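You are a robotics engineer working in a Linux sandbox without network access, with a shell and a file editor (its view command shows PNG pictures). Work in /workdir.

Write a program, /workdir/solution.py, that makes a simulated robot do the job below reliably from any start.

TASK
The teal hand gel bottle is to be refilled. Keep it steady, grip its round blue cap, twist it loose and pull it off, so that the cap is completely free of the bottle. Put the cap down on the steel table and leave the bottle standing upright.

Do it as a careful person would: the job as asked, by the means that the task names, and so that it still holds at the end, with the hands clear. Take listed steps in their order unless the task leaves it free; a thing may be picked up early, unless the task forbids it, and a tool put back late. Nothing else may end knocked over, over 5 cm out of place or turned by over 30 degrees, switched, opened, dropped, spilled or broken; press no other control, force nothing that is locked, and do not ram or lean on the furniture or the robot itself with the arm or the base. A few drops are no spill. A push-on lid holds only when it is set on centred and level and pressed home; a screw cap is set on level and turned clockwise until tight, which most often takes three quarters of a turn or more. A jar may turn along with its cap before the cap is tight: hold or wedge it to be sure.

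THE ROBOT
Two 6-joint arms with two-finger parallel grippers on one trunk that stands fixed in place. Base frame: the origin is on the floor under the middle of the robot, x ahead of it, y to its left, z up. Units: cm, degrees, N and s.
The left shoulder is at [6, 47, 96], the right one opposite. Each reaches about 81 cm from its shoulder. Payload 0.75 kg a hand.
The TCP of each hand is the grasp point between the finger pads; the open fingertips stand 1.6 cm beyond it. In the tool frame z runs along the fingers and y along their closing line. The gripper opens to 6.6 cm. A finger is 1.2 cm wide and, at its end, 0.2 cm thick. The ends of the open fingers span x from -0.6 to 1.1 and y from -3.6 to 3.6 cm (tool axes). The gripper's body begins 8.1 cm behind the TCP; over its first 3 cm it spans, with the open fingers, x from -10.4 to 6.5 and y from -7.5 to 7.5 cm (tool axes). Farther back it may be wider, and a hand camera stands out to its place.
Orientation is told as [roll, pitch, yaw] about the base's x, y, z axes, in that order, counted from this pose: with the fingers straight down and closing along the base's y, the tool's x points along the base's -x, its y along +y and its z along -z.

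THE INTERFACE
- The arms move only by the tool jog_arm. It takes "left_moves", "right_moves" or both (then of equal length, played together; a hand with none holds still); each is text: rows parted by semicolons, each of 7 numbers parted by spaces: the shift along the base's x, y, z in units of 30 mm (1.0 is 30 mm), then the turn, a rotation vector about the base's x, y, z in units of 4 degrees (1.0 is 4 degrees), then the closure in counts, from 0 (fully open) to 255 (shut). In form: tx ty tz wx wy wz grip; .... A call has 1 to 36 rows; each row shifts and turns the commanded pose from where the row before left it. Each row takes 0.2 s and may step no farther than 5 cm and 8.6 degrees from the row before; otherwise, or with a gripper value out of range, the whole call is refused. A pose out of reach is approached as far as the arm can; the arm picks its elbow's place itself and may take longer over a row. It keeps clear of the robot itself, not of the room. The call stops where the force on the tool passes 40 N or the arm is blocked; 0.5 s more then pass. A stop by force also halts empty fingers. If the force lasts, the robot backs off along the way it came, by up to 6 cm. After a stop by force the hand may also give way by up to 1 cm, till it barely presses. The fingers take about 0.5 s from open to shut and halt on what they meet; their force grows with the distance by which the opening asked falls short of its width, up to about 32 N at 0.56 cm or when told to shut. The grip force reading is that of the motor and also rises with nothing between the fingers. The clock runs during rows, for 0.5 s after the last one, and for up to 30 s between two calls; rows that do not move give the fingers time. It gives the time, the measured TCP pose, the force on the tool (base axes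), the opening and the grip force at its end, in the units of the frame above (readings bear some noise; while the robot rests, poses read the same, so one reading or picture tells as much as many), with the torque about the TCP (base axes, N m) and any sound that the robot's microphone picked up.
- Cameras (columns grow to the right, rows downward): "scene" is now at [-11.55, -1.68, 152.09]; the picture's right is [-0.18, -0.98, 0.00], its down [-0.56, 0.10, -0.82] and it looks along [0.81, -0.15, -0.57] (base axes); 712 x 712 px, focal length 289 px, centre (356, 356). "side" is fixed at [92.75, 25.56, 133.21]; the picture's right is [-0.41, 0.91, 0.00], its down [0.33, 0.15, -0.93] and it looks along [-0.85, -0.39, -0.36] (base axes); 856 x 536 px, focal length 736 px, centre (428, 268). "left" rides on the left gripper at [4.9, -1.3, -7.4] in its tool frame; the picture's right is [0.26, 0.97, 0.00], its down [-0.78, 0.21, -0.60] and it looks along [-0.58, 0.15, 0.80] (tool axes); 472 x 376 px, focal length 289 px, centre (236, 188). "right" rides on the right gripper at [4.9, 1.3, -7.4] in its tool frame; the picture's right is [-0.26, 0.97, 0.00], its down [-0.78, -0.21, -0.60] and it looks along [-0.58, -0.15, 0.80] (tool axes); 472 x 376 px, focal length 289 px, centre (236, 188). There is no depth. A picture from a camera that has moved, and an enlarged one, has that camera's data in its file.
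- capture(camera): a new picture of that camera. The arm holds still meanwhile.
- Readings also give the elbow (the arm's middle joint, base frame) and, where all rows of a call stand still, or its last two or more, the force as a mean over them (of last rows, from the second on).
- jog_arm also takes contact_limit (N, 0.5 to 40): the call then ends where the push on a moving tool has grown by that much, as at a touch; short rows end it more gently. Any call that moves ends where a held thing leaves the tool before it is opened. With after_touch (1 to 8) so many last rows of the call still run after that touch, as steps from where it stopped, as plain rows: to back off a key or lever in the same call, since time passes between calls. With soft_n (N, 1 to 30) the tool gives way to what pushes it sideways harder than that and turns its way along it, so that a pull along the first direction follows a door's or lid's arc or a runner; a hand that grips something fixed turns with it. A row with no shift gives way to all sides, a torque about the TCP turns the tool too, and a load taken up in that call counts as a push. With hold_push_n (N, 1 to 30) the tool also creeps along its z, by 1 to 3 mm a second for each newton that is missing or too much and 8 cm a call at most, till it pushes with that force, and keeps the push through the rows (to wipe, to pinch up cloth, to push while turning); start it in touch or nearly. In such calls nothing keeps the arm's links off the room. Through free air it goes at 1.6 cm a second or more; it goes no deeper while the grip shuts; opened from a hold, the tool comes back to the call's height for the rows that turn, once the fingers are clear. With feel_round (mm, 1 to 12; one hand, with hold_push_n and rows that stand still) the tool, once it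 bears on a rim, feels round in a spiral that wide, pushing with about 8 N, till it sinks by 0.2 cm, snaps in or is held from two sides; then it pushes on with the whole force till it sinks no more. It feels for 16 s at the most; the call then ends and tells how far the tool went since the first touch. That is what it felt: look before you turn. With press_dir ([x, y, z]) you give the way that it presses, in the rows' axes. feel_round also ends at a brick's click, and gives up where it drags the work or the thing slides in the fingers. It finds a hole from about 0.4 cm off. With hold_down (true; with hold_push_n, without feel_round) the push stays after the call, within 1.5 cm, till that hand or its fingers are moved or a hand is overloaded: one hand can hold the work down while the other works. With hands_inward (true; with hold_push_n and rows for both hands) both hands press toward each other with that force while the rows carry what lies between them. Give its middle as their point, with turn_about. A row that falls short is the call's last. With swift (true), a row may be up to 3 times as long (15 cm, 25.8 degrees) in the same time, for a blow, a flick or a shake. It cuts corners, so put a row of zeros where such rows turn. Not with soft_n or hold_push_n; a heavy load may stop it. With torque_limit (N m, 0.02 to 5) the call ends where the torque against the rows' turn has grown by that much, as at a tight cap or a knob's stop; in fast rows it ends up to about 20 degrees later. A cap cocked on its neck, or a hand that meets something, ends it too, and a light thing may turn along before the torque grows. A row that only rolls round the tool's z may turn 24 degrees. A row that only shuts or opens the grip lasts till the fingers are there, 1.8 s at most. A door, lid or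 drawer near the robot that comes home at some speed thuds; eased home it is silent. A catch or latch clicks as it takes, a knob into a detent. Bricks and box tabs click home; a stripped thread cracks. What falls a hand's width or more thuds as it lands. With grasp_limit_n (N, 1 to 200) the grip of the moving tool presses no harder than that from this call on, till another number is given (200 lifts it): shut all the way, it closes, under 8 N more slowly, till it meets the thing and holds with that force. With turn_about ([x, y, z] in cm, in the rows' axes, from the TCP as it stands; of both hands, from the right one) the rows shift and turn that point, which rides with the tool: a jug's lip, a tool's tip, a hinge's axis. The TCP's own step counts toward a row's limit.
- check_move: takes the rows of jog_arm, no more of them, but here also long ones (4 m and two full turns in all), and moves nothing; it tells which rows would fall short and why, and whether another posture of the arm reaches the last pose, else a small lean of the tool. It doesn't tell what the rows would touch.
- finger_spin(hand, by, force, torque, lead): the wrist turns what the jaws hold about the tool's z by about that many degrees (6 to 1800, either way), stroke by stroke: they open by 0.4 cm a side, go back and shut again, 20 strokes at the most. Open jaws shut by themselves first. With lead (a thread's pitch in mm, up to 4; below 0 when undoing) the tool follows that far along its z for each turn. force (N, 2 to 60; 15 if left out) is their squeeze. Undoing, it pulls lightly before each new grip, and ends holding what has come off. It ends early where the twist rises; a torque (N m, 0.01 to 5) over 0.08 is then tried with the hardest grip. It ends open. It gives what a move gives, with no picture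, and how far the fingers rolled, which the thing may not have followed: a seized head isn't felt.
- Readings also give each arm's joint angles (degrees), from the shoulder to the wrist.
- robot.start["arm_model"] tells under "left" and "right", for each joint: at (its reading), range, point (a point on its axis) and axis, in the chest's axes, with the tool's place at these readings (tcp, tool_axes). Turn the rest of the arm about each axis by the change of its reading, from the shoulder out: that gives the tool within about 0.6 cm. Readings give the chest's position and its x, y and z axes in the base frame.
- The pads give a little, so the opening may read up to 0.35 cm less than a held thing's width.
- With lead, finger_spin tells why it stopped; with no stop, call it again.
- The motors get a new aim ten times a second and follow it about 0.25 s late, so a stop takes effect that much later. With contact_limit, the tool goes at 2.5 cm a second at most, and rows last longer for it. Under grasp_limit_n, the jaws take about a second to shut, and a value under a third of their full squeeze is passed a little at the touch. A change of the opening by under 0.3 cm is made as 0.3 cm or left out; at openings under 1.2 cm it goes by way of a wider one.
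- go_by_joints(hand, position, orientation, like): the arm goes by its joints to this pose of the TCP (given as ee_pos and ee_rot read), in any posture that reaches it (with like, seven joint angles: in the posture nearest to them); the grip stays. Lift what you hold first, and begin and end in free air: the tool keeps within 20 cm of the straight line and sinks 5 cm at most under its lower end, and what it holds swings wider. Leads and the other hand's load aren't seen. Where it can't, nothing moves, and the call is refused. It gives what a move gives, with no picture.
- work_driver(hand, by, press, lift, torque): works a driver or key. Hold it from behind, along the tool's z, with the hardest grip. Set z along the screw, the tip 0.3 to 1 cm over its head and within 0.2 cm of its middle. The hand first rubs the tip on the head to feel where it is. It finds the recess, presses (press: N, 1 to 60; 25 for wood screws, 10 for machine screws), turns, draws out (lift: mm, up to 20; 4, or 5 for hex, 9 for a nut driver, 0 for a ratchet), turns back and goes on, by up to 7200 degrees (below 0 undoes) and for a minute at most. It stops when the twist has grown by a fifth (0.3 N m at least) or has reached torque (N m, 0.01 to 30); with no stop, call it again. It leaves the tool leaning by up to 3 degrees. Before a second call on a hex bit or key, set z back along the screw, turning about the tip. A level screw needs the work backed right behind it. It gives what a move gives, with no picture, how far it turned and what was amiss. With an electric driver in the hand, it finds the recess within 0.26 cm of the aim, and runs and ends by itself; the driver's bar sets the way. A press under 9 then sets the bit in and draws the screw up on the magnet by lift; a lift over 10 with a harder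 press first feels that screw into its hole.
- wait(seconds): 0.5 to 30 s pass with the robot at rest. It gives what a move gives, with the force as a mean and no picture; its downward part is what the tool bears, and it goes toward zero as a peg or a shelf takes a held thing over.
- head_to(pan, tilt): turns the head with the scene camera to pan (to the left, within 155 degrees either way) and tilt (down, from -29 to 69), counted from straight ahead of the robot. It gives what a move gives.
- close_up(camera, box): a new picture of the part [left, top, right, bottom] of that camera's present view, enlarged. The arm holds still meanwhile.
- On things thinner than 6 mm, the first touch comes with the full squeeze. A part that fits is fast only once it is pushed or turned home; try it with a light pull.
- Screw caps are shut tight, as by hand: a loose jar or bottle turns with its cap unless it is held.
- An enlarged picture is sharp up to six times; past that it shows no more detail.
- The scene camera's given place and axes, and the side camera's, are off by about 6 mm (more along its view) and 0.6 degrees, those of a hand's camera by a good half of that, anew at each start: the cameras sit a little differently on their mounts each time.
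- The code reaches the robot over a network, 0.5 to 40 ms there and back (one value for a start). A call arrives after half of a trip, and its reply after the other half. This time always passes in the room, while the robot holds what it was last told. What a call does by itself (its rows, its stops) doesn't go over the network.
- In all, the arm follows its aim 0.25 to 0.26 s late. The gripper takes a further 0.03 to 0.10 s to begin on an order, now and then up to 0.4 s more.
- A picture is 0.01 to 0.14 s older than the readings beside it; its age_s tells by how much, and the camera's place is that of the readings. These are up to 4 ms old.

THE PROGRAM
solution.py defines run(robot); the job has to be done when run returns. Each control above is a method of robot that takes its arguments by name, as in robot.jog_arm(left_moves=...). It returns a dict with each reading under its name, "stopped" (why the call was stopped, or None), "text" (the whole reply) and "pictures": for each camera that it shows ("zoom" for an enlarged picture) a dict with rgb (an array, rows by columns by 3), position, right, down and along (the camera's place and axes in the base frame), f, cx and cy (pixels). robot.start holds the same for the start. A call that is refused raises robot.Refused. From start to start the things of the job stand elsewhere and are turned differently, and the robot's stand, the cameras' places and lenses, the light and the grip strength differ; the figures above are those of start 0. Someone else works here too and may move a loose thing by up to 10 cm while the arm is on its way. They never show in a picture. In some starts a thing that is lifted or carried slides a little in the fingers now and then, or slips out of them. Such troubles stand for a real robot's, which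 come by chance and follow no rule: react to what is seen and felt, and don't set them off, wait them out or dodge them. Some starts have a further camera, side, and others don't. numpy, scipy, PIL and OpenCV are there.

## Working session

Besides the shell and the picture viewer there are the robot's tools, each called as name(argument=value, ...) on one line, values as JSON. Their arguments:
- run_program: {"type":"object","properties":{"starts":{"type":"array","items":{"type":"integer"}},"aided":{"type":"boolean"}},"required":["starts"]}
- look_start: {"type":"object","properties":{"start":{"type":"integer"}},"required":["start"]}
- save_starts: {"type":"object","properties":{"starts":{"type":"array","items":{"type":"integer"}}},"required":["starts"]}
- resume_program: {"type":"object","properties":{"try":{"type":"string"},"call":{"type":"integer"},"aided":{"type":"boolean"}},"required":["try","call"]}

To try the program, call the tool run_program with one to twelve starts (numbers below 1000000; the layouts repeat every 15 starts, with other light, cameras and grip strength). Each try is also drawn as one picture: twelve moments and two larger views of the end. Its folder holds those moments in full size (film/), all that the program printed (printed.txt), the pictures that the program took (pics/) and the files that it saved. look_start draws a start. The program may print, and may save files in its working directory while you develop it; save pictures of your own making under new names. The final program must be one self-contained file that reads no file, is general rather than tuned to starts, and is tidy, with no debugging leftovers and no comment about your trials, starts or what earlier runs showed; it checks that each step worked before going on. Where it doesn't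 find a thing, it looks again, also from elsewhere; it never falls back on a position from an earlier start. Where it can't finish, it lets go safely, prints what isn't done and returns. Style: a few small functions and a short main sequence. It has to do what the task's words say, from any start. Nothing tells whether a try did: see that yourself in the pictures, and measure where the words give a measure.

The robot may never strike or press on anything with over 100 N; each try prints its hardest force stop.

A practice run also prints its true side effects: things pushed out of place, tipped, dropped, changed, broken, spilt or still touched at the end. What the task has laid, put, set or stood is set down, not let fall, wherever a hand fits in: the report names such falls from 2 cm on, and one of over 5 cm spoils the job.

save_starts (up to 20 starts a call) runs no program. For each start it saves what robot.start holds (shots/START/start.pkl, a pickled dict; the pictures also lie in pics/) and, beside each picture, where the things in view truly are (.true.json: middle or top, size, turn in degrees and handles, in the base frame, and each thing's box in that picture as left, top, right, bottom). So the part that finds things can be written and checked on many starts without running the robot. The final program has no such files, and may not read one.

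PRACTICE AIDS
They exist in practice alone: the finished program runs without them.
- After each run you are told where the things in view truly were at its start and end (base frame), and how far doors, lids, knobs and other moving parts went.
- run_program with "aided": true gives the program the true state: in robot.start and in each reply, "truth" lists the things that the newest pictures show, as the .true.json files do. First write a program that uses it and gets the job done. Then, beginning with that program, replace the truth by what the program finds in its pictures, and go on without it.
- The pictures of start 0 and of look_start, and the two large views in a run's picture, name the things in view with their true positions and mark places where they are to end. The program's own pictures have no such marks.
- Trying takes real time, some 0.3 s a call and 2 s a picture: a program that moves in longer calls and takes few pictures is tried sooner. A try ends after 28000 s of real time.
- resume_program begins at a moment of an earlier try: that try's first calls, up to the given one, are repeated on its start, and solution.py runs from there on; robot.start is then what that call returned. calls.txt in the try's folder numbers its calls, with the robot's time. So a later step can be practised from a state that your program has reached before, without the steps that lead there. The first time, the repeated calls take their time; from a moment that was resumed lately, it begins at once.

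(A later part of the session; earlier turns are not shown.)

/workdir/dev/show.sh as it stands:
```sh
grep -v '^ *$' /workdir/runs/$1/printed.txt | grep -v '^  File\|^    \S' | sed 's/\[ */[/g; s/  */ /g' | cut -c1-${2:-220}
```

```bash
cd /workdir && bash dev/show.sh 018_start37 230 | head -130
```

```text
1 2s swing_to<withdraw L [27.91 46.95 115.68] r[0 1 0] q[94 0 110 0] F[11 -1 8] w6.60 o115.83 w6.60 F-2 [46.1, 11.5, 95.8] 48 0 | 101.1 47
 fit body [46.12 11.91 102.02] 0.94
 fit body [45.25 11.63 102.61] 0.72
5 6s swing_to<hold_bottle R [35.34 -3.44 109.83] r[56 83 0] q[117 0 -20 0] F[2 1 8] w6.60 o115.63 w6.60 F5 [46.1, 11.5, 95.8] 48 0 | 101.1 47
6 8s move_to<hold_bottle R [36.42 -1.8 101.9 ] r[56 83 0] q[119 0 -34 0] F[2 3 7] w6.60 o115.63 w6.60 F6 [46.1, 11.5, 95.8] 48 0 | 101.1 47
 fit cap [46.41 12.19 100.75] [1.0, 1.0, 1.0]
8 10s move_to<hold_bottle R [42.48 7.12 99.82] r[56 82 0] q[93 -1 -25 1] F[-11 -14 2] w6.60 o115.62 w6.60 F4 [46.1, 11.5, 95.8] 48 0 | 101.1 47
 fit cap [46.29 11.71 100.95] [0.98, 0.98, 0.98]
10 11s move_to<hold_bottle R [46.26 11.59 99.82] r[56 82 0] q[74 -4 -16 3] F[-13 -18 1] w6.60 o115.62 w6.60 F4 [46.1, 11.5, 95.8] 48 0 | 101.1 47
 fit cap [46.45 11.7 101.09] [0.88, 0.88, 0.88]
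12 12s move_to<hold_bottle R [46.42 11.79 99.2 ] r[56 82 0] q[73 -4 -16 3] F[-14 -16 2] w6.60 o115.62 w6.60 F3 [46.1, 11.5, 95.8] 48 0 | 101.1 47
13 13s grip<bear_down R [46.45 11.81 99.17] r[56 82 0] q[73 -4 -17 4] F[-11 -16 3] w5.90 o115.62 w6.60 F3 [46.1, 11.5, 95.8] 48 0 | 101.1 47
14 18s press<bear_down R [46.49 11.74 97.1 ] r[56 87 0] q[75 -3 -27 2] F[3 3 18] w6.02 o115.62 w6.60 F3 [46.1, 11.4, 95.8] 47 0 | 101.1 47
15 23s press<bear_down R [46.47 11.74 97.09] r[57 88 0] q[75 -3 -29 2] F[1 3 24] w5.82 o115.64 w6.60 F1 [46.1, 11.4, 95.8] 47 0 | 101.1 47
16 25s swing_to<reach_for L [39.28 19.66 111.83] r[-52 40 0] q[99 14 53 -22] F[1 0 8] w6.60 o97.09 w5.82 F24 [46.1, 11.4, 95.8] 47 0 | 101.1 47
17 26s move_to<reach_for L [41.02 16.93 105.92] r[-52 40 0] q[104 15 42 -24] F[2 0 7] w6.60 o97.09 w5.82 F23 [46.1, 11.4, 95.8] 47 0 | 101.1 47
 fit cap [45.95 11.42 101.33] [0.86, 0.86, 0.86]
 SWEEP left d 53.0 tilt 41 [-50. 16.] holder 57.0
19 28s move_to<grip_cap L [45.71 10.95 102.97] r[-91 41 -1] q[75 39 67 -72] F[-18 7 -5] w6.60 o97.09 w5.82 F23 [46.1, 11.4, 95.8] 47 0 | 101.1 47
 fit cap [46. 11.32 101. ] [0.92, 0.92, 0.89]
21 30s move_to<grip_cap L [46.04 11.05 101.91] r[-92 41 0] q[76 39 66 -74] F[2 -2 6] w6.60 o97.09 w5.82 F23 [46.1, 11.4, 95.8] 47 0 | 101.1 47
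22 30s move_to<grip_cap L [45.97 11.13 101.08] r[-92 41 0] q[78 40 65 -75] F[3 -1 6] w6.60 o97.09 w5.82 F22 [46.1, 11.4, 95.8] 47 0 | 101.1 47
23 32s grip<grip_cap L [45.89 11.05 101.01] r[-92 41 0] q[78 40 65 -75] F[-9 4 3] w2.84 o97.09 w5.82 F23 [46.2, 11.3, 95.8] 47 0 | 101.2 47
24 34s twist_off<work L [46.25 10.87 102.12] r[-27 43 0] q[92 -23 37 33] F[-2 5 3] w2.80 o97.11 w5.82 F24 [46.2, 11.4, 95.8] 47 0 | 101.2 110
25 39s press<comes_away L [45.77 11.37 102.13] r[-26 39 1] q[90 -20 42 32] F[-5 6 -13] w2.80 o97.14 w5.82 F23 [45.6, 11.8, 95.8] 48 1 | 101.3 111
26 40s grip<twist_off L [45.83 11.32 102.37] r[-26 39 1] q[90 -20 43 31] F[-5 3 -8] w6.60 o97.06 w5.82 F25 [45.6, 11.7, 95.8] 47 0 | 101.2 110
27 42s move_to<grip_cap L [45.93 11.16 103.62] r[-91 42 -1] q[75 40 68 -72] F[-16 8 -5] w6.60 o97.06 w5.82 F24 [45.6, 11.7, 95.8] 47 0 | 101.2 110
28 43s move_to<grip_cap L [45.96 11.09 103.49] r[-92 42 -1] q[75 40 68 -73] F[2 -1 7] w6.60 o97.06 w5.82 F24 [45.6, 11.7, 95.8] 47 0 | 101.2 110
29 44s move_to<grip_cap L [46.03 11.07 102.78] r[-92 42 -1] q[76 41 67 -74] F[2 -1 7] w6.60 o97.06 w5.82 F24 [45.6, 11.7, 95.8] 47 0 | 101.2 110
 fit cap [45.44 11.71 101.01] [0.94, 0.93, 0.92]
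31 45s move_to<grip_cap L [45.57 11.46 100.53] r[-92 42 -2] q[80 42 65 -76] F[9 -5 5] w6.60 o97.06 w5.82 F24 [45.6, 11.7, 95.8] 47 0 | 101.2 110
32 46s move_to<grip_cap L [45.5 11.49 100.33] r[-92 42 -2] q[80 42 64 -76] F[8 -6 1] w6.60 o97.06 w5.82 F23 [45.6, 11.7, 95.8] 47 0 | 101.2 110
33 47s move_to<grip_cap L [45.39 11.56 100.32] r[-91 42 -3] q[80 42 65 -76] F[2 -3 -5] w6.60 o97.06 w5.82 F23 [45.6, 11.7, 95.8] 47 0 | 101.2 110
34 47s move_to<grip_cap L [45.38 11.55 100.69] r[-91 41 -3] q[79 42 66 -75] F[-4 2 -7] w6.60 o97.06 w5.82 F23 [45.6, 11.7, 95.8] 47 0 | 101.2 110
35 48s grip<grip_cap L [45.33 11.52 100.74] r[-92 41 -3] q[79 42 66 -75] F[-3 1 -1] w2.86 o97.08 w5.80 F24 [45.7, 11.7, 95.8] 47 0 | 101.2 110
36 51s twist_off<work L [45.44 11.54 102. ] r[-26 42 0] q[94 -23 37 34] F[-2 4 -2] w2.80 o97.14 w5.80 F23 [45.3, 12.0, 95.8] 48 1 | 101.3 -176
37 56s press<comes_away L [45.04 11.9 102.03] r[-25 39 0] q[93 -21 42 33] F[-8 9 -15] w2.80 o97.14 w5.80 F24 [44.8, 12.4, 95.8] 48 1 | 101.3 -175
38 57s grip<twist_off L [45.31 11.65 102.76] r[-25 40 0] q[92 -21 42 33] F[-2 1 -9] w6.60 o97.14 w5.80 F24 [44.9, 12.2, 95.8] 48 0 | 101.3 -175
39 60s move_to<grip_cap L [45.2 11.71 104.26] r[-92 43 -2] q[77 41 68 -73] F[-18 8 -4] w6.60 o97.14 w5.80 F24 [45.0, 12.2, 95.8] 48 0 | 101.3 -175
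40 60s move_to<grip_cap L [45.54 11.47 103.6 ] r[-92 43 -1] q[76 42 68 -74] F[2 -1 6] w6.60 o97.14 w5.80 F23 [45.0, 12.2, 95.8] 48 0 | 101.3 -175
41 61s move_to<grip_cap L [45.49 11.51 102.87] r[-92 43 -1] q[78 42 67 -75] F[3 0 7] w6.60 o97.14 w5.80 F23 [45.0, 12.2, 95.8] 48 0 | 101.3 -175
 fit cap [44.72 12.23 101.11] [0.87, 0.84, 0.87]
43 62s move_to<grip_cap L [44.8 11.87 100.35] r[-92 42 -2] q[82 43 64 -78] F[10 -6 4] w6.60 o97.14 w5.80 F24 [45.0, 12.2, 95.8] 48 0 | 101.3 -175
44 63s move_to<grip_cap L [44.75 11.98 100.29] r[-92 42 -3] q[83 43 64 -78] F[5 -4 -4] w6.60 o97.14 w5.80 F24 [45.0, 12.2, 95.8] 48 0 | 101.3 -175
45 64s move_to<grip_cap L [44.65 12.06 100.43] r[-92 42 -3] q[82 43 65 -77] F[-2 -1 -8] w6.60 o97.14 w5.80 F24 [45.0, 12.2, 95.8] 48 0 | 101.3 -175
46 64s move_to<grip_cap L [44.69 12.04 100.77] r[-92 42 -3] q[82 43 66 -76] F[-1 -1 -9] w6.60 o97.14 w5.80 F24 [45.0, 12.2, 95.8] 48 0 | 101.3 -175
47 66s grip<grip_cap L [44.63 12.03 100.87] r[-92 42 -3] q[81 42 66 -76] F[5 -4 0] w2.88 o97.15 w5.80 F24 [45.0, 12.2, 95.8] 48 0 | 101.3 -175
48 69s twist_off<work L [44.66 12.04 102.15] r[-26 42 -1] q[97 -23 37 36] F[0 2 -4] w2.84 o97.21 w5.80 F25 [44.7, 12.4, 95.8] 49 1 | 101.4 -107
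49 73s press<comes_away L [44.36 12.31 102.18] r[-26 40 0] q[95 -22 40 34] F[-5 7 -14] w2.84 o97.19 w5.80 F23 [44.3, 12.7, 95.9] 49 1 | 101.4 -106
50 74s grip<twist_off L [44.53 12.1 102.73] r[-26 41 0] q[94 -22 40 33] F[-1 0 -9] w6.60 o97.15 w5.80 F25 [44.6, 12.5, 95.8] 48 0 | 101.4 -107
51 77s move_to<grip_cap L [44.69 12.19 104.45] r[-91 43 -1] q[79 42 68 -73] F[-17 7 -5] w6.60 o97.16 w5.80 F23 [44.6, 12.5, 95.8] 48 0 | 101.4 -107
52 78s move_to<grip_cap L [44.84 12.04 103.72] r[-91 43 -1] q[80 42 67 -75] F[1 -1 6] w6.60 o97.16 w5.80 F24 [44.6, 12.5, 95.8] 48 0 | 101.4 -107
53 78s move_to<grip_cap L [44.75 12.07 102.99] r[-92 43 -1] q[81 43 66 -76] F[2 0 7] w6.60 o97.16 w5.80 F24 [44.6, 12.5, 95.8] 48 0 | 101.4 -107
 fit cap [44.35 12.48 101.16] [0.89, 0.89, 0.86]
55 80s move_to<grip_cap L [44.36 12.29 101.21] r[-92 43 -2] q[84 44 64 -78] F[4 -2 6] w6.60 o97.16 w5.80 F24 [44.6, 12.5, 95.8] 48 0 | 101.4 -107
56 81s grip<grip_cap L [44.27 12.21 101.19] r[-92 43 -2] q[84 44 64 -78] F[2 0 5] w2.84 o97.17 w5.80 F23 [44.7, 12.4, 95.8] 48 0 | 101.4 -107
57 84s twist_off<work L [44.59 11.96 102.36] r[-27 45 -1] q[99 -27 33 38] F[3 0 1] w2.84 o97.19 w5.80 F24 [44.6, 12.4, 95.8] 48 0 | 101.5 -42
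58 88s press<comes_away L [44.29 12.35 103.28] r[-25 42 0] q[95 -23 40 35] F[4 -2 -11] w2.84 o97.14 w5.84 F24 [44.5, 12.5, 95.9] 48 2 | [44.2, 12.7, 102.3] -43 2
59 89s grip<twist_off L [44.18 12.47 103.28] r[-25 41 0] q[95 -23 41 35] F[1 1 -9] w6.60 o97.14 w5.80 F24 [44.8, 12.3, 95.8] 47 0 | 101.4 -42
60 92s move_to<grip_cap L [43.95 12.19 104.53] r[-92 42 -2] q[80 41 68 -73] F[-16 7 -6] w6.60 o97.13 w5.80 F24 [44.8, 12.3, 95.8] 47 0 | 101.4 -42
61 93s move_to<grip_cap L [44.38 12.15 103.75] r[-93 43 -1] q[80 42 68 -75] F[2 -1 7] w6.60 o97.13 w5.80 F24 [44.8, 12.3, 95.8] 47 0 | 101.4 -42
62 94s move_to<grip_cap L [44.38 12.25 103.08] r[-93 43 -1] q[81 42 67 -76] F[3 -2 6] w6.60 o97.13 w5.80 F25 [44.8, 12.3, 95.8] 47 0 | 101.4 -42
 fit cap [44.53 12.24 101.23] [0.9, 0.88, 0.89]
64 95s move_to<grip_cap L [44.56 12.19 101.5 ] r[-93 43 -1] q[83 43 65 -78] F[2 -1 7] w6.60 o97.13 w5.80 F24 [44.8, 12.3, 95.8] 47 0 | 101.4 -42
65 96s move_to<grip_cap L [44.68 12.14 101.22] r[-92 43 -1] q[83 43 64 -78] F[2 0 7] w6.60 o97.13 w5.80 F24 [44.8, 12.3, 95.8] 47 0 | 101.4 -42
66 98s grip<grip_cap L [44.56 11.98 101.17] r[-93 43 -1] q[83 44 64 -79] F[8 -2 10] w2.80 o97.16 w5.78 F25 [44.9, 12.2, 95.8] 47 0 | 101.5 -40
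67 100s twist_off<work L [45.24 11.93 102.39] r[-28 45 0] q[98 -25 32 35] F[7 1 5] w2.52 o97.29 w5.82 F24 [44.6, 12.7, 95.9] 54 3 | 101.6 -31
68 105s press<comes_away L [44.52 12.26 103.2 ] r[-26 41 0] q[94 -21 41 33] F[2 -1 -10] w2.52 o97.21 w5.76 F25 [44.9, 12.5, 95.8] 53 0 | [43.4, 13.2, 102.5] -30 4
69 106s grip<twist_off L [44.48 12.27 103.23] r[-26 41 0] q[94 -22 41 33] F[2 2 -9] w6.60 o97.21 w5.76 F25 [44.9, 12.5, 95.8] 53 0 | [29.8, 23.2, 91.8] -152 102 heard: thud
70 109s move_to<grip_cap L [44.18 12.04 104.67] r[-92 43 -2] q[79 42 68 -73] F[-16 7 -5] w6.60 o97.21 w5.76 F24 [44.9, 12.5, 95.8] 53 0 | [3.4, 10.3, 84.8] -144 88
71 110s move_to<grip_cap L [44.58 11.99 103.84] r[-92 43 -1] q[79 42 68 -75] F[2 -1 8] w6.60 o97.21 w5.76 F25 [44.9, 12.5, 95.8] 53 0 | [3.3, 10.3, 84.8] -144 88
72 110s move_to<grip_cap L [44.57 12.04 103.06] r[-92 43 -1] q[80 42 67 -76] F[2 -1 6] w6.60 o97.21 w5.76 F25 [44.9, 12.5, 95.8] 53 0 | [3.3, 10.3, 84.8] -144 88
 fit cap None [0.0, 0.0, 0.0]
 fit cap None [0.0, 0.0, 0.0]
Trying again: the cap is not where it was seen.
75 112s move_to<withdraw L [44.59 12.02 104.88] r[-92 43 -2] q[77 41 70 -72] F[-11 5 -7] w6.60 o97.21 w5.76 F25 [44.9, 12.5, 95.8] 53 0 | [3.3, 10.3, 84.8] -144 88
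76 114s withdraw<clear_hands L [45.69 18.09 111.46] r[-92 42 -4] q[68 41 85 -70] F[2 -1 -8] w6.60 o97.21 w5.76 F25 [44.9, 12.5, 95.8] 53 0 | [3.3, 10.3, 84.8] -144 88
77 114s withdraw<clear_hands L [45.65 18.11 112.18] r[-92 42 -4] q[66 41 86 -69] F[0 -1 -8] w6.60 o97.21 w5.76 F25 [44.9, 12.5, 95.8] 53 0 | [3.3, 10.3, 84.8] -144 88
78 116s swing_to<withdraw L [27.95 46.86 115.71] r[0 1 0] q[94 0 110 0] F[11 -2 8] w6.60 o97.21 w5.76 F26 [44.9, 12.5, 95.8] 53 0 | [3.3, 10.3, 84.8] -144 88
79 117s let_go<withdraw R [45.17 12.66 97.2 ] r[58 89 0] q[75 -3 -29 2] F[-2 4 18] w5.76 o115.64 w6.60 F8 [44.9, 12.5, 95.8] 53 0 | [3.4, 10.3, 84.8] -144 88
80 118s let_go<withdraw R [45.19 12.6 97.2 ] r[58 87 0] q[75 -3 -27 2] F[-4 4 12] w5.76 o115.63 w6.60 F7 [44.9, 12.4, 95.8] 53 0 | [3.4, 10.3, 84.8] -144 88
81 119s let_go<withdraw R [45.2 12.52 97.21] r[58 86 0] q[75 -3 -25 2] F[-4 4 8] w5.76 o115.62 w6.60 F6 [44.9, 12.3, 95.8] 53 0 | [3.4, 10.3, 84.8] -144 88
82 120s let_go<withdraw R [45.24 12.49 97.21] r[57 84 0] q[75 -3 -22 2] F[-6 -1 3] w5.76 o115.61 w6.60 F5 [45.0, 12.2, 95.8] 52 0 | [3.4, 10.3, 84.8] -144 88
83 122s grip<let_go R [45.23 12.49 97.21] r[57 84 0] q[75 -3 -22 2] F[3 4 -1] w6.60 o115.60 w6.60 F5 [45.0, 12.2, 95.8] 52 0 | [3.4, 10.3, 84.8] -144 88
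84 124s move_to<withdraw R [46.06 11.83 96.64] r[57 80 0] q[74 -4 -18 4] F[-5 -2 -7] w6.60 o115.60 w6.60 F4 [45.8, 11.6, 95.8] 53 0 | [3.4, 10.3, 84.8] -144 88
85 125s move_to<withdraw R [45.9 12.29 99.51] r[56 80 0] q[72 0 -12 0] F[1 -2 -9] w6.60 o115.61 w6.60 F4 [45.9, 11.5, 95.8] 53 0 | [3.4, 10.3, 84.8] -144 88
86 126s move_to<withdraw R [45.4 12.69 100.97] r[57 85 0] q[73 -4 -18 3] F[14 21 -4] w6.60 o115.61 w6.60 F4 [45.9, 11.5, 95.8] 53 0
87 128s withdraw<clear_hands R [40.06 4.66 103.85] r[58 85 0] q[101 -3 -27 2] F[11 14 -4] w6.60 o115.61 w6.60 F3 [45.9, 11.5, 95.8] 53 0 | [3.4, 10.3, 84.8] -144 88
88 129s withdraw<clear_hands R [39.92 4.66 111.4 ] r[58 85 0] q[94 -6 -14 5] F[-1 0 -9] w6.60 o115.61 w6.60 F2 [45.9, 11.5, 95.8] 53 0
89 132s swing_to<withdraw R [27.84 -46.93 115.54] r[0 1 0] q[94 0 110 0] F[7 2 4] w6.60 o115.61 w6.60 F2 [45.9, 11.5, 95.8] 53 0
 fit body [45.54 11.91 102.4 ] 0.96
 fit body [44.96 11.71 102.64] 0.74
 fit body [45.36 11.63 102.74] 0.91
 fit body [45.06 11.48 102.74] 0.69
 fit body [45.27 11.99 102.51] 0.94
 fit body [44.8 11.83 102.59] 0.73
 fit body [45.18 11.69 102.52] 0.95
 fit body [44.97 11.56 102.44] 0.72
102 140s swing_to<views L [24.88 30.18 123.87] r[-42 11 0] q[73 0 113 0] F[-6 7 -16] w6.60 o115.56 w6.60 F2 [45.9, 11.5, 95.8] 53 0
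 fit body [47.73 13.2 101.65] 0.72
 fit body [47.56 13.47 101.88] 0.56
105 142s swing_to<views R [24.84 -30.19 123.83] r[42 12 0] q[73 0 113 0] F[-6 -8 -17] w6.60 o123.92 w6.60 F-5 [45.9, 11.5, 95.8] 53 0
 fit body [59.66 27.14 86.67] 0.55
 fit body [158.66 59.26 82.12] 0.54
Trying again: the cap is seen neither on the bottle nor on the table.
107 143s swing_to<withdraw L [27.72 46.88 115.73] r[0 1 0] q[94 0 110 0] F[11 -1 12] w6.60 o123.91 w6.60 F-15 [45.9, 11.5, 95.8] 53 0
108 145s swing_to<withdraw R [27.73 -46.89 115.7 ] r[0 1 0] q[94 0 110 0] F[12 1 12] w6.60 o115.68 w6.60 F10 [45.9, 11.5, 95.8] 53 0
 fit body [45.69 11.97 102.24] 0.97
 fit body [44.94 11.7 102.65] 0.76
 fit body [45.52 11.65 102.57] 0.94
 fit body [44.97 11.46 102.82] 0.74
 fit body [45.33 12. 102.44] 0.95
 fit body [44.79 11.83 102.6 ] 0.74
118 152s swing_to<reach_for R [2.29 -1.01 110.56] r[95 39 0] q[95 0 51 0] F[1 -14 -6] w6.60 o115.63 w6.60 F6 [45.9, 11.5, 95.8] 53 0 | [3.4, 10.3, 84.8] -144 88
119 154s move_to<reach_for R [1.67 2.57 96.24] r[95 40 0] q[108 0 24 0] F[1 2 7] w6.60 o115.62 w6.60 F4 [45.9, 11.5, 95.8] 53 0 | [3.4, 10.3, 84.8] -144 88
 fit cap None [0.63, 0.59, 0.6, 0.22, 0.22, 0.2]
 fit cap None [0.65, 0.61, 0.6, 0.22, 0.22, 0.22]
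Trying again: the cap is not where it was seen.
122 156s move_to<withdraw R [1.69 2.36 96.72] r[95 37 0] q[106 0 29 0] F[0 0 -10] w6.60 o115.62 w6.60 F3 [45.9, 11.5, 95.8] 53 0 | [3.4, 10.3, 84.8] -144 88
123 158s move_to<withdraw R [1.62 2.69 99.29] r[95 37 0] q[102 0 34 0] F[0 -1 -10] w6.60 o115.62 w6.60 F4 [45.9, 11.5, 95.8] 53 0 | [3.4, 10.3, 84.8] -144 88
124 159s withdraw<clear_hands R [2.09 -2.42 107.98] r[95 37 0] q[101 0 48 0] F[0 1 -10] w6.60 o115.62 w6.60 F4 [45.9, 11.5, 95.8] 53 0 | [3.4, 10.3, 84.8] -144 88
125 160s withdraw<clear_hands R [2.05 -2.36 112.04] r[95 37 0] q[93 0 55 1] F[0 0 -10] w6.60 o115.62 w6.60 F2 [45.9, 11.5, 95.8] 53 0 | [3.4, 10.3, 84.8] -144 88
126 163s swing_to<withdraw R [27.9 -46.86 115.63] r[0 1 0] q[94 0 110 0] F[10 1 7] w6.60 o115.63 w6.60 F2 [45.9, 11.5, 95.8] 53 0
 fit body [45.6 11.95 102.31] 0.94
 fit body [44.9 11.7 102.68] 0.77
 fit body [45.6 11.67 102.47] 0.93
 fit body [45.1 11.49 102.72] 0.78
 fit body [45.34 12.01 102.4 ] 0.94
 fit body [44.82 11.84 102.57] 0.73
 fit body [45.28 11.72 102.43] 0.93
```

View /workdir/runs/018_start39/film.png

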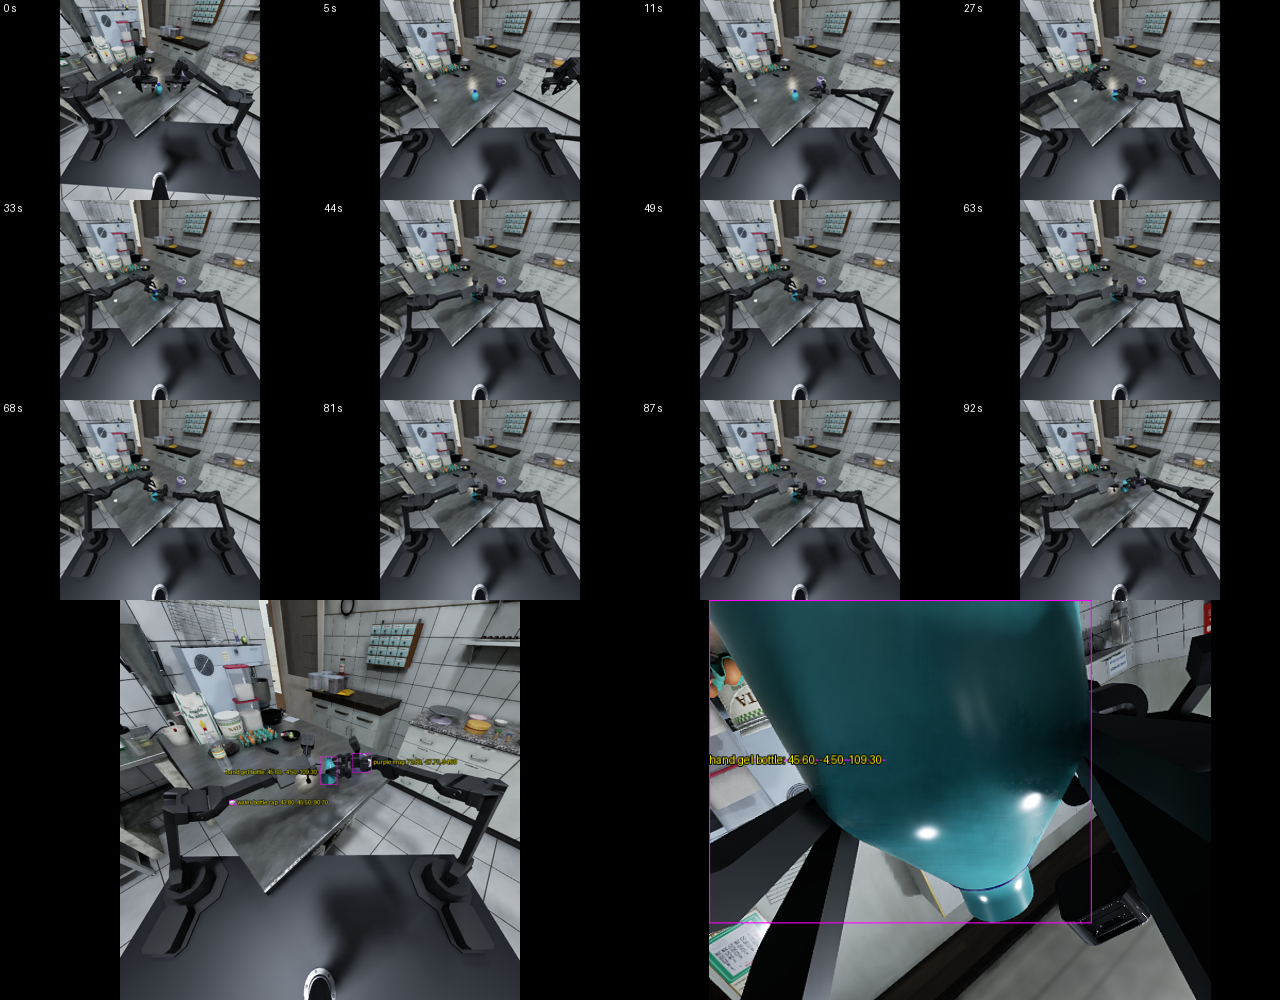

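```bash
cd /workdir && bash dev/show.sh 018_start39 230 | head -32; echo; bash dev/show.sh 017_start9 230 | head -24
```

```text
1 2s swing_to<withdraw L [27.89 46.84 115.71] r[0 1 0] q[94 0 110 0] F[12 -1 10] w6.60 o112.15 w6.60 F-5 [47.0, 4.4, 95.8] -143 0 | 101.1 -143
2 4s swing_to<withdraw R [27.69 -46.9 115.77] r[0 1 0] q[94 0 110 0] F[9 2 10] w6.60 o115.66 w6.60 F9 [47.0, 4.4, 95.8] -143 0
 fit body [48.74 5.44 100.97] 0.95
 fit body [47.27 5.14 102.07] 0.67
6 9s swing_to<hold_bottle R [44.7 -12.63 109.17] r[82 82 0] q[104 -85 -58 67] F[0 2 4] w6.60 o115.62 w6.60 F5 [47.0, 4.4, 95.8] -143 0 | 101.1 -143
7 11s move_to<hold_bottle R [45.03 -11.26 101.49] r[82 81 0] q[107 -77 -59 52] F[3 1 6] w6.60 o115.62 w6.60 F4 [47.0, 4.4, 95.8] -143 0 | 101.1 -143
 fit cap [47.69 4.87 102.18] [1.0, 1.0, 1.0]
9 12s move_to<hold_bottle R [46.6 -0.99 100.9 ] r[82 81 1] q[90 -74 -49 58] F[-13 -11 1] w6.60 o115.61 w6.60 F4 [47.0, 4.4, 95.8] -143 0 | 101.1 -143
 fit cap [47.41 4.2 102.32] [0.67, 0.67, 0.63]
11 14s move_to<hold_bottle R [47.36 4.23 101. ] r[82 81 1] q[78 -76 -43 64] F[-14 -12 2] w6.60 o115.61 w6.60 F3 [47.0, 4.4, 95.8] -143 0 | 101.1 -143
 fit cap [47.39 4.38 102.13] [0.9, 0.9, 0.9]
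13 15s move_to<hold_bottle R [47.47 4.28 100.4 ] r[82 81 1] q[78 -76 -43 64] F[-12 -11 3] w6.60 o115.61 w6.60 F4 [47.0, 4.4, 95.8] -143 0 | 101.1 -143
14 15s grip<bear_down R [47.49 4.3 100.36] r[82 81 1] q[78 -76 -43 64] F[-12 -10 2] w5.90 o115.61 w6.60 F2 [47.0, 4.4, 95.8] -143 0 | 101.1 -143
15 21s press<bear_down R [47.38 4.28 97.54] r[81 84 0] q[80 -66 -47 51] F[4 3 17] w6.48 o115.61 w6.60 F2 [47.0, 4.4, 95.8] -143 0 | 101.1 -143
16 25s press<bear_down R [47.39 4.26 97.52] r[81 86 -1] q[81 -64 -48 50] F[0 0 22] w6.48 o115.63 w6.60 F2 [47.0, 4.4, 95.8] -143 0 | 101.1 -143
17 27s swing_to<reach_for L [41.69 13.42 111.14] r[-55 48 0] q[96 19 42 -26] F[1 2 4] w6.60 o97.52 w6.48 F21 [47.0, 4.4, 95.8] -143 0 | 101.1 -143
18 29s move_to<reach_for L [43.33 10.73 105.46] r[-55 48 0] q[98 22 32 -29] F[3 -1 8] w6.60 o97.52 w6.48 F21 [47.0, 4.4, 95.8] -143 0 | 101.1 -143
 fit cap [46.91 4.92 101.34] [0.61, 0.61, 0.59]
 SWEEP left d 59.0 tilt 49 [-50. 45.] holder 81.0
20 31s move_to<grip_cap L [46.88 4.78 102.84] r[-96 48 -1] q[63 46 68 -74] F[-20 13 -5] w6.60 o97.52 w6.48 F22 [47.0, 4.4, 95.8] -143 0 | 101.1 -143
 fit cap [47.06 4.63 101.8 ] [0.78, 0.78, 0.78]
22 32s move_to<grip_cap L [47.14 4.58 102.12] r[-96 48 -1] q[63 46 67 -74] F[-11 8 0] w6.60 o97.52 w6.48 F22 [47.0, 4.4, 95.8] -143 0 | 101.1 -143
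23 32s move_to<grip_cap L [47.19 4.37 102.11] r[-96 48 -1] q[63 47 67 -75] F[5 -2 7] w6.60 o97.52 w6.48 F22 [47.0, 4.4, 95.8] -143 0 | 101.1 -143
24 33s move_to<grip_cap L [47.05 4.46 101.47] r[-96 48 -1] q[64 47 66 -76] F[8 -4 7] w6.60 o97.52 w6.48 F21 [47.0, 4.4, 95.8] -143 0 | 101.1 -143
25 35s grip<grip_cap L [47.07 4.47 101.41] r[-96 49 -1] q[64 47 66 -76] F[8 -5 6] w2.76 o97.52 w6.48 F21 [47.0, 4.4, 95.8] -143 0 | 101.1 -143
26 38s twist_off<work L [47.52 5.23 101.32] r[0 48 1] q[69 -47 61 73] F[-5 20 0] w2.78 o97.57 w6.46 F22 [46.9, 4.5, 95.9] -143 1 | 101.3 -53
27 43s press<comes_away L [47.21 5.35 101.31] r[1 46 2] q[66 -44 64 71] F[-9 26 -16] w2.78 o97.57 w6.46 F22 [46.6, 4.7, 95.8] -143 1 | 101.3 -52
28 44s grip<twist_off L [46.76 4.6 101.8 ] r[-1 47 2] q[66 -45 64 70] F[1 -2 -5] w6.58 o97.57 w6.43 F21 [46.7, 4.7, 95.8] -143 0 | 101.3 -52
29 48s move_to<grip_cap L [46.89 4.49 105.28] r[-96 50 -3] q[57 47 72 -70] F[-23 13 -7] w6.58 o97.56 w6.43 F23 [46.7, 4.6, 95.8] -143 0 | 101.3 -52
30 48s move_to<grip_cap L [47.13 4.33 104.57] r[-96 50 -3] q[58 48 72 -71] F[5 -4 7] w6.58 o97.56 w6.43 F21 [46.7, 4.6, 95.8] -143 0 | 101.3 -52
31 49s move_to<grip_cap L [46.98 4.47 103.11] r[-96 50 -3] q[60 48 70 -73] F[9 -6 6] w6.58 o97.56 w6.43 F22 [46.7, 4.6, 95.8] -143 0 | 101.3 -52
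 fit cap [46.72 5.06 101.93] [0.82, 0.74, 0.74]

1 2s swing_to<withdraw L [27.74 46.83 115.78] r[0 1 0] q[94 0 110 0] F[11 -2 10] w6.61 o112.18 w6.61 F2 [47.0, 4.4, 95.8] -143 0 | 101.1 -143
2 4s swing_to<withdraw R [27.84 -46.86 115.75] r[0 1 0] q[94 0 110 0] F[10 2 8] w6.61 o115.73 w6.61 F10 [47.0, 4.4, 95.8] -143 0
 fit body [46.97 3.22 101.96] 0.9
 fit body [46.14 3.08 102.56] 0.68
6 9s swing_to<hold_bottle R [43.45 -14.62 109.74] r[81 82 0] q[108 -85 -60 66] F[2 3 6] w6.61 o115.68 w6.61 F7 [47.0, 4.4, 95.8] -143 0 | 101.1 -143
7 11s move_to<hold_bottle R [43.74 -13.07 101.89] r[81 82 0] q[112 -76 -60 51] F[0 1 5] w6.61 o115.68 w6.61 F6 [47.0, 4.4, 95.8] -143 0 | 101.1 -143
 fit cap [47.41 4.42 102.33] [0.94, 0.94, 0.94]
9 13s move_to<hold_bottle R [46.25 -1.77 101.01] r[82 81 0] q[92 -74 -49 57] F[-12 -9 2] w6.61 o115.67 w6.61 F5 [47.0, 4.4, 95.8] -143 0 | 101.1 -143
 fit cap [47.24 4.03 102.18] [0.96, 0.98, 0.96]
11 14s move_to<hold_bottle R [47.31 3.99 101.11] r[81 81 1] q[79 -76 -43 64] F[-15 -13 1] w6.61 o115.67 w6.61 F4 [47.0, 4.4, 95.8] -143 0 | 101.1 -143
 fit cap [47.2 4.03 102.06] [0.85, 0.85, 0.81]
13 16s move_to<hold_bottle R [47.34 4.17 100.61] r[81 81 0] q[79 -75 -43 63] F[-8 -7 3] w6.61 o115.67 w6.61 F4 [47.0, 4.4, 95.8] -143 0 | 101.1 -143
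14 16s move_to<hold_bottle R [47.37 4.12 100.43] r[81 81 0] q[79 -74 -43 61] F[4 3 5] w6.61 o115.67 w6.61 F3 [47.0, 4.4, 95.8] -143 0 | 101.1 -143
15 17s grip<bear_down R [47.31 4.06 100.24] r[81 81 0] q[79 -74 -43 61] F[5 4 2] w5.89 o115.67 w6.61 F3 [47.0, 4.4, 95.8] -143 0 | 101.1 -143
16 23s press<bear_down R [47.19 3.91 98.15] r[81 85 0] q[82 -65 -47 51] F[0 1 17] w6.03 o115.65 w6.61 F2 [46.8, 4.4, 95.8] -143 0 | 101.1 -143
17 28s press<bear_down R [47.19 3.88 98.11] r[81 86 -1] q[82 -64 -48 49] F[2 2 21] w5.86 o115.66 w6.61 F2 [46.8, 4.4, 95.8] -143 0 | 101.1 -143
18 30s swing_to<reach_for L [40.78 11.66 111.18] r[-57 48 0] q[94 19 42 -26] F[-7 6 -2] w6.61 o98.10 w5.86 F22 [46.8, 4.4, 95.8] -143 0 | 101.1 -143
19 31s move_to<reach_for L [42.55 8.76 106.39] r[-57 49 0] q[96 22 33 -29] F[1 1 5] w6.61 o98.10 w5.86 F21 [46.8, 4.4, 95.8] -143 0 | 101.1 -143
 fit cap [46.55 4.93 101.28] [0.77, 0.77, 0.76]
 SWEEP left d 58.0 tilt 49 [-50. 44.] holder 81.0
21 33s move_to<grip_cap L [46.31 4.81 103.02] r[-96 49 -1] q[65 48 67 -75] F[-19 12 -5] w6.61 o98.10 w5.86 F22 [46.8, 4.4, 95.8] -143 0 | 101.1 -143
 fit cap [46.8 4.84 101.93] [0.7, 0.66, 0.7]
23 34s move_to<grip_cap L [46.72 4.65 102.03] r[-96 49 -1] q[64 48 67 -76] F[-20 13 -4] w6.61 o98.10 w5.86 F22 [46.8, 4.4, 95.8] -143 0 | 101.1 -143
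24 35s grip<grip_cap L [46.9 4.64 102.05] r[-96 49 -1] q[64 48 67 -76] F[-21 14 1] w2.81 o98.12 w5.86 F21 [46.8, 4.4, 95.8] -143 0 | 101.2 -143
```

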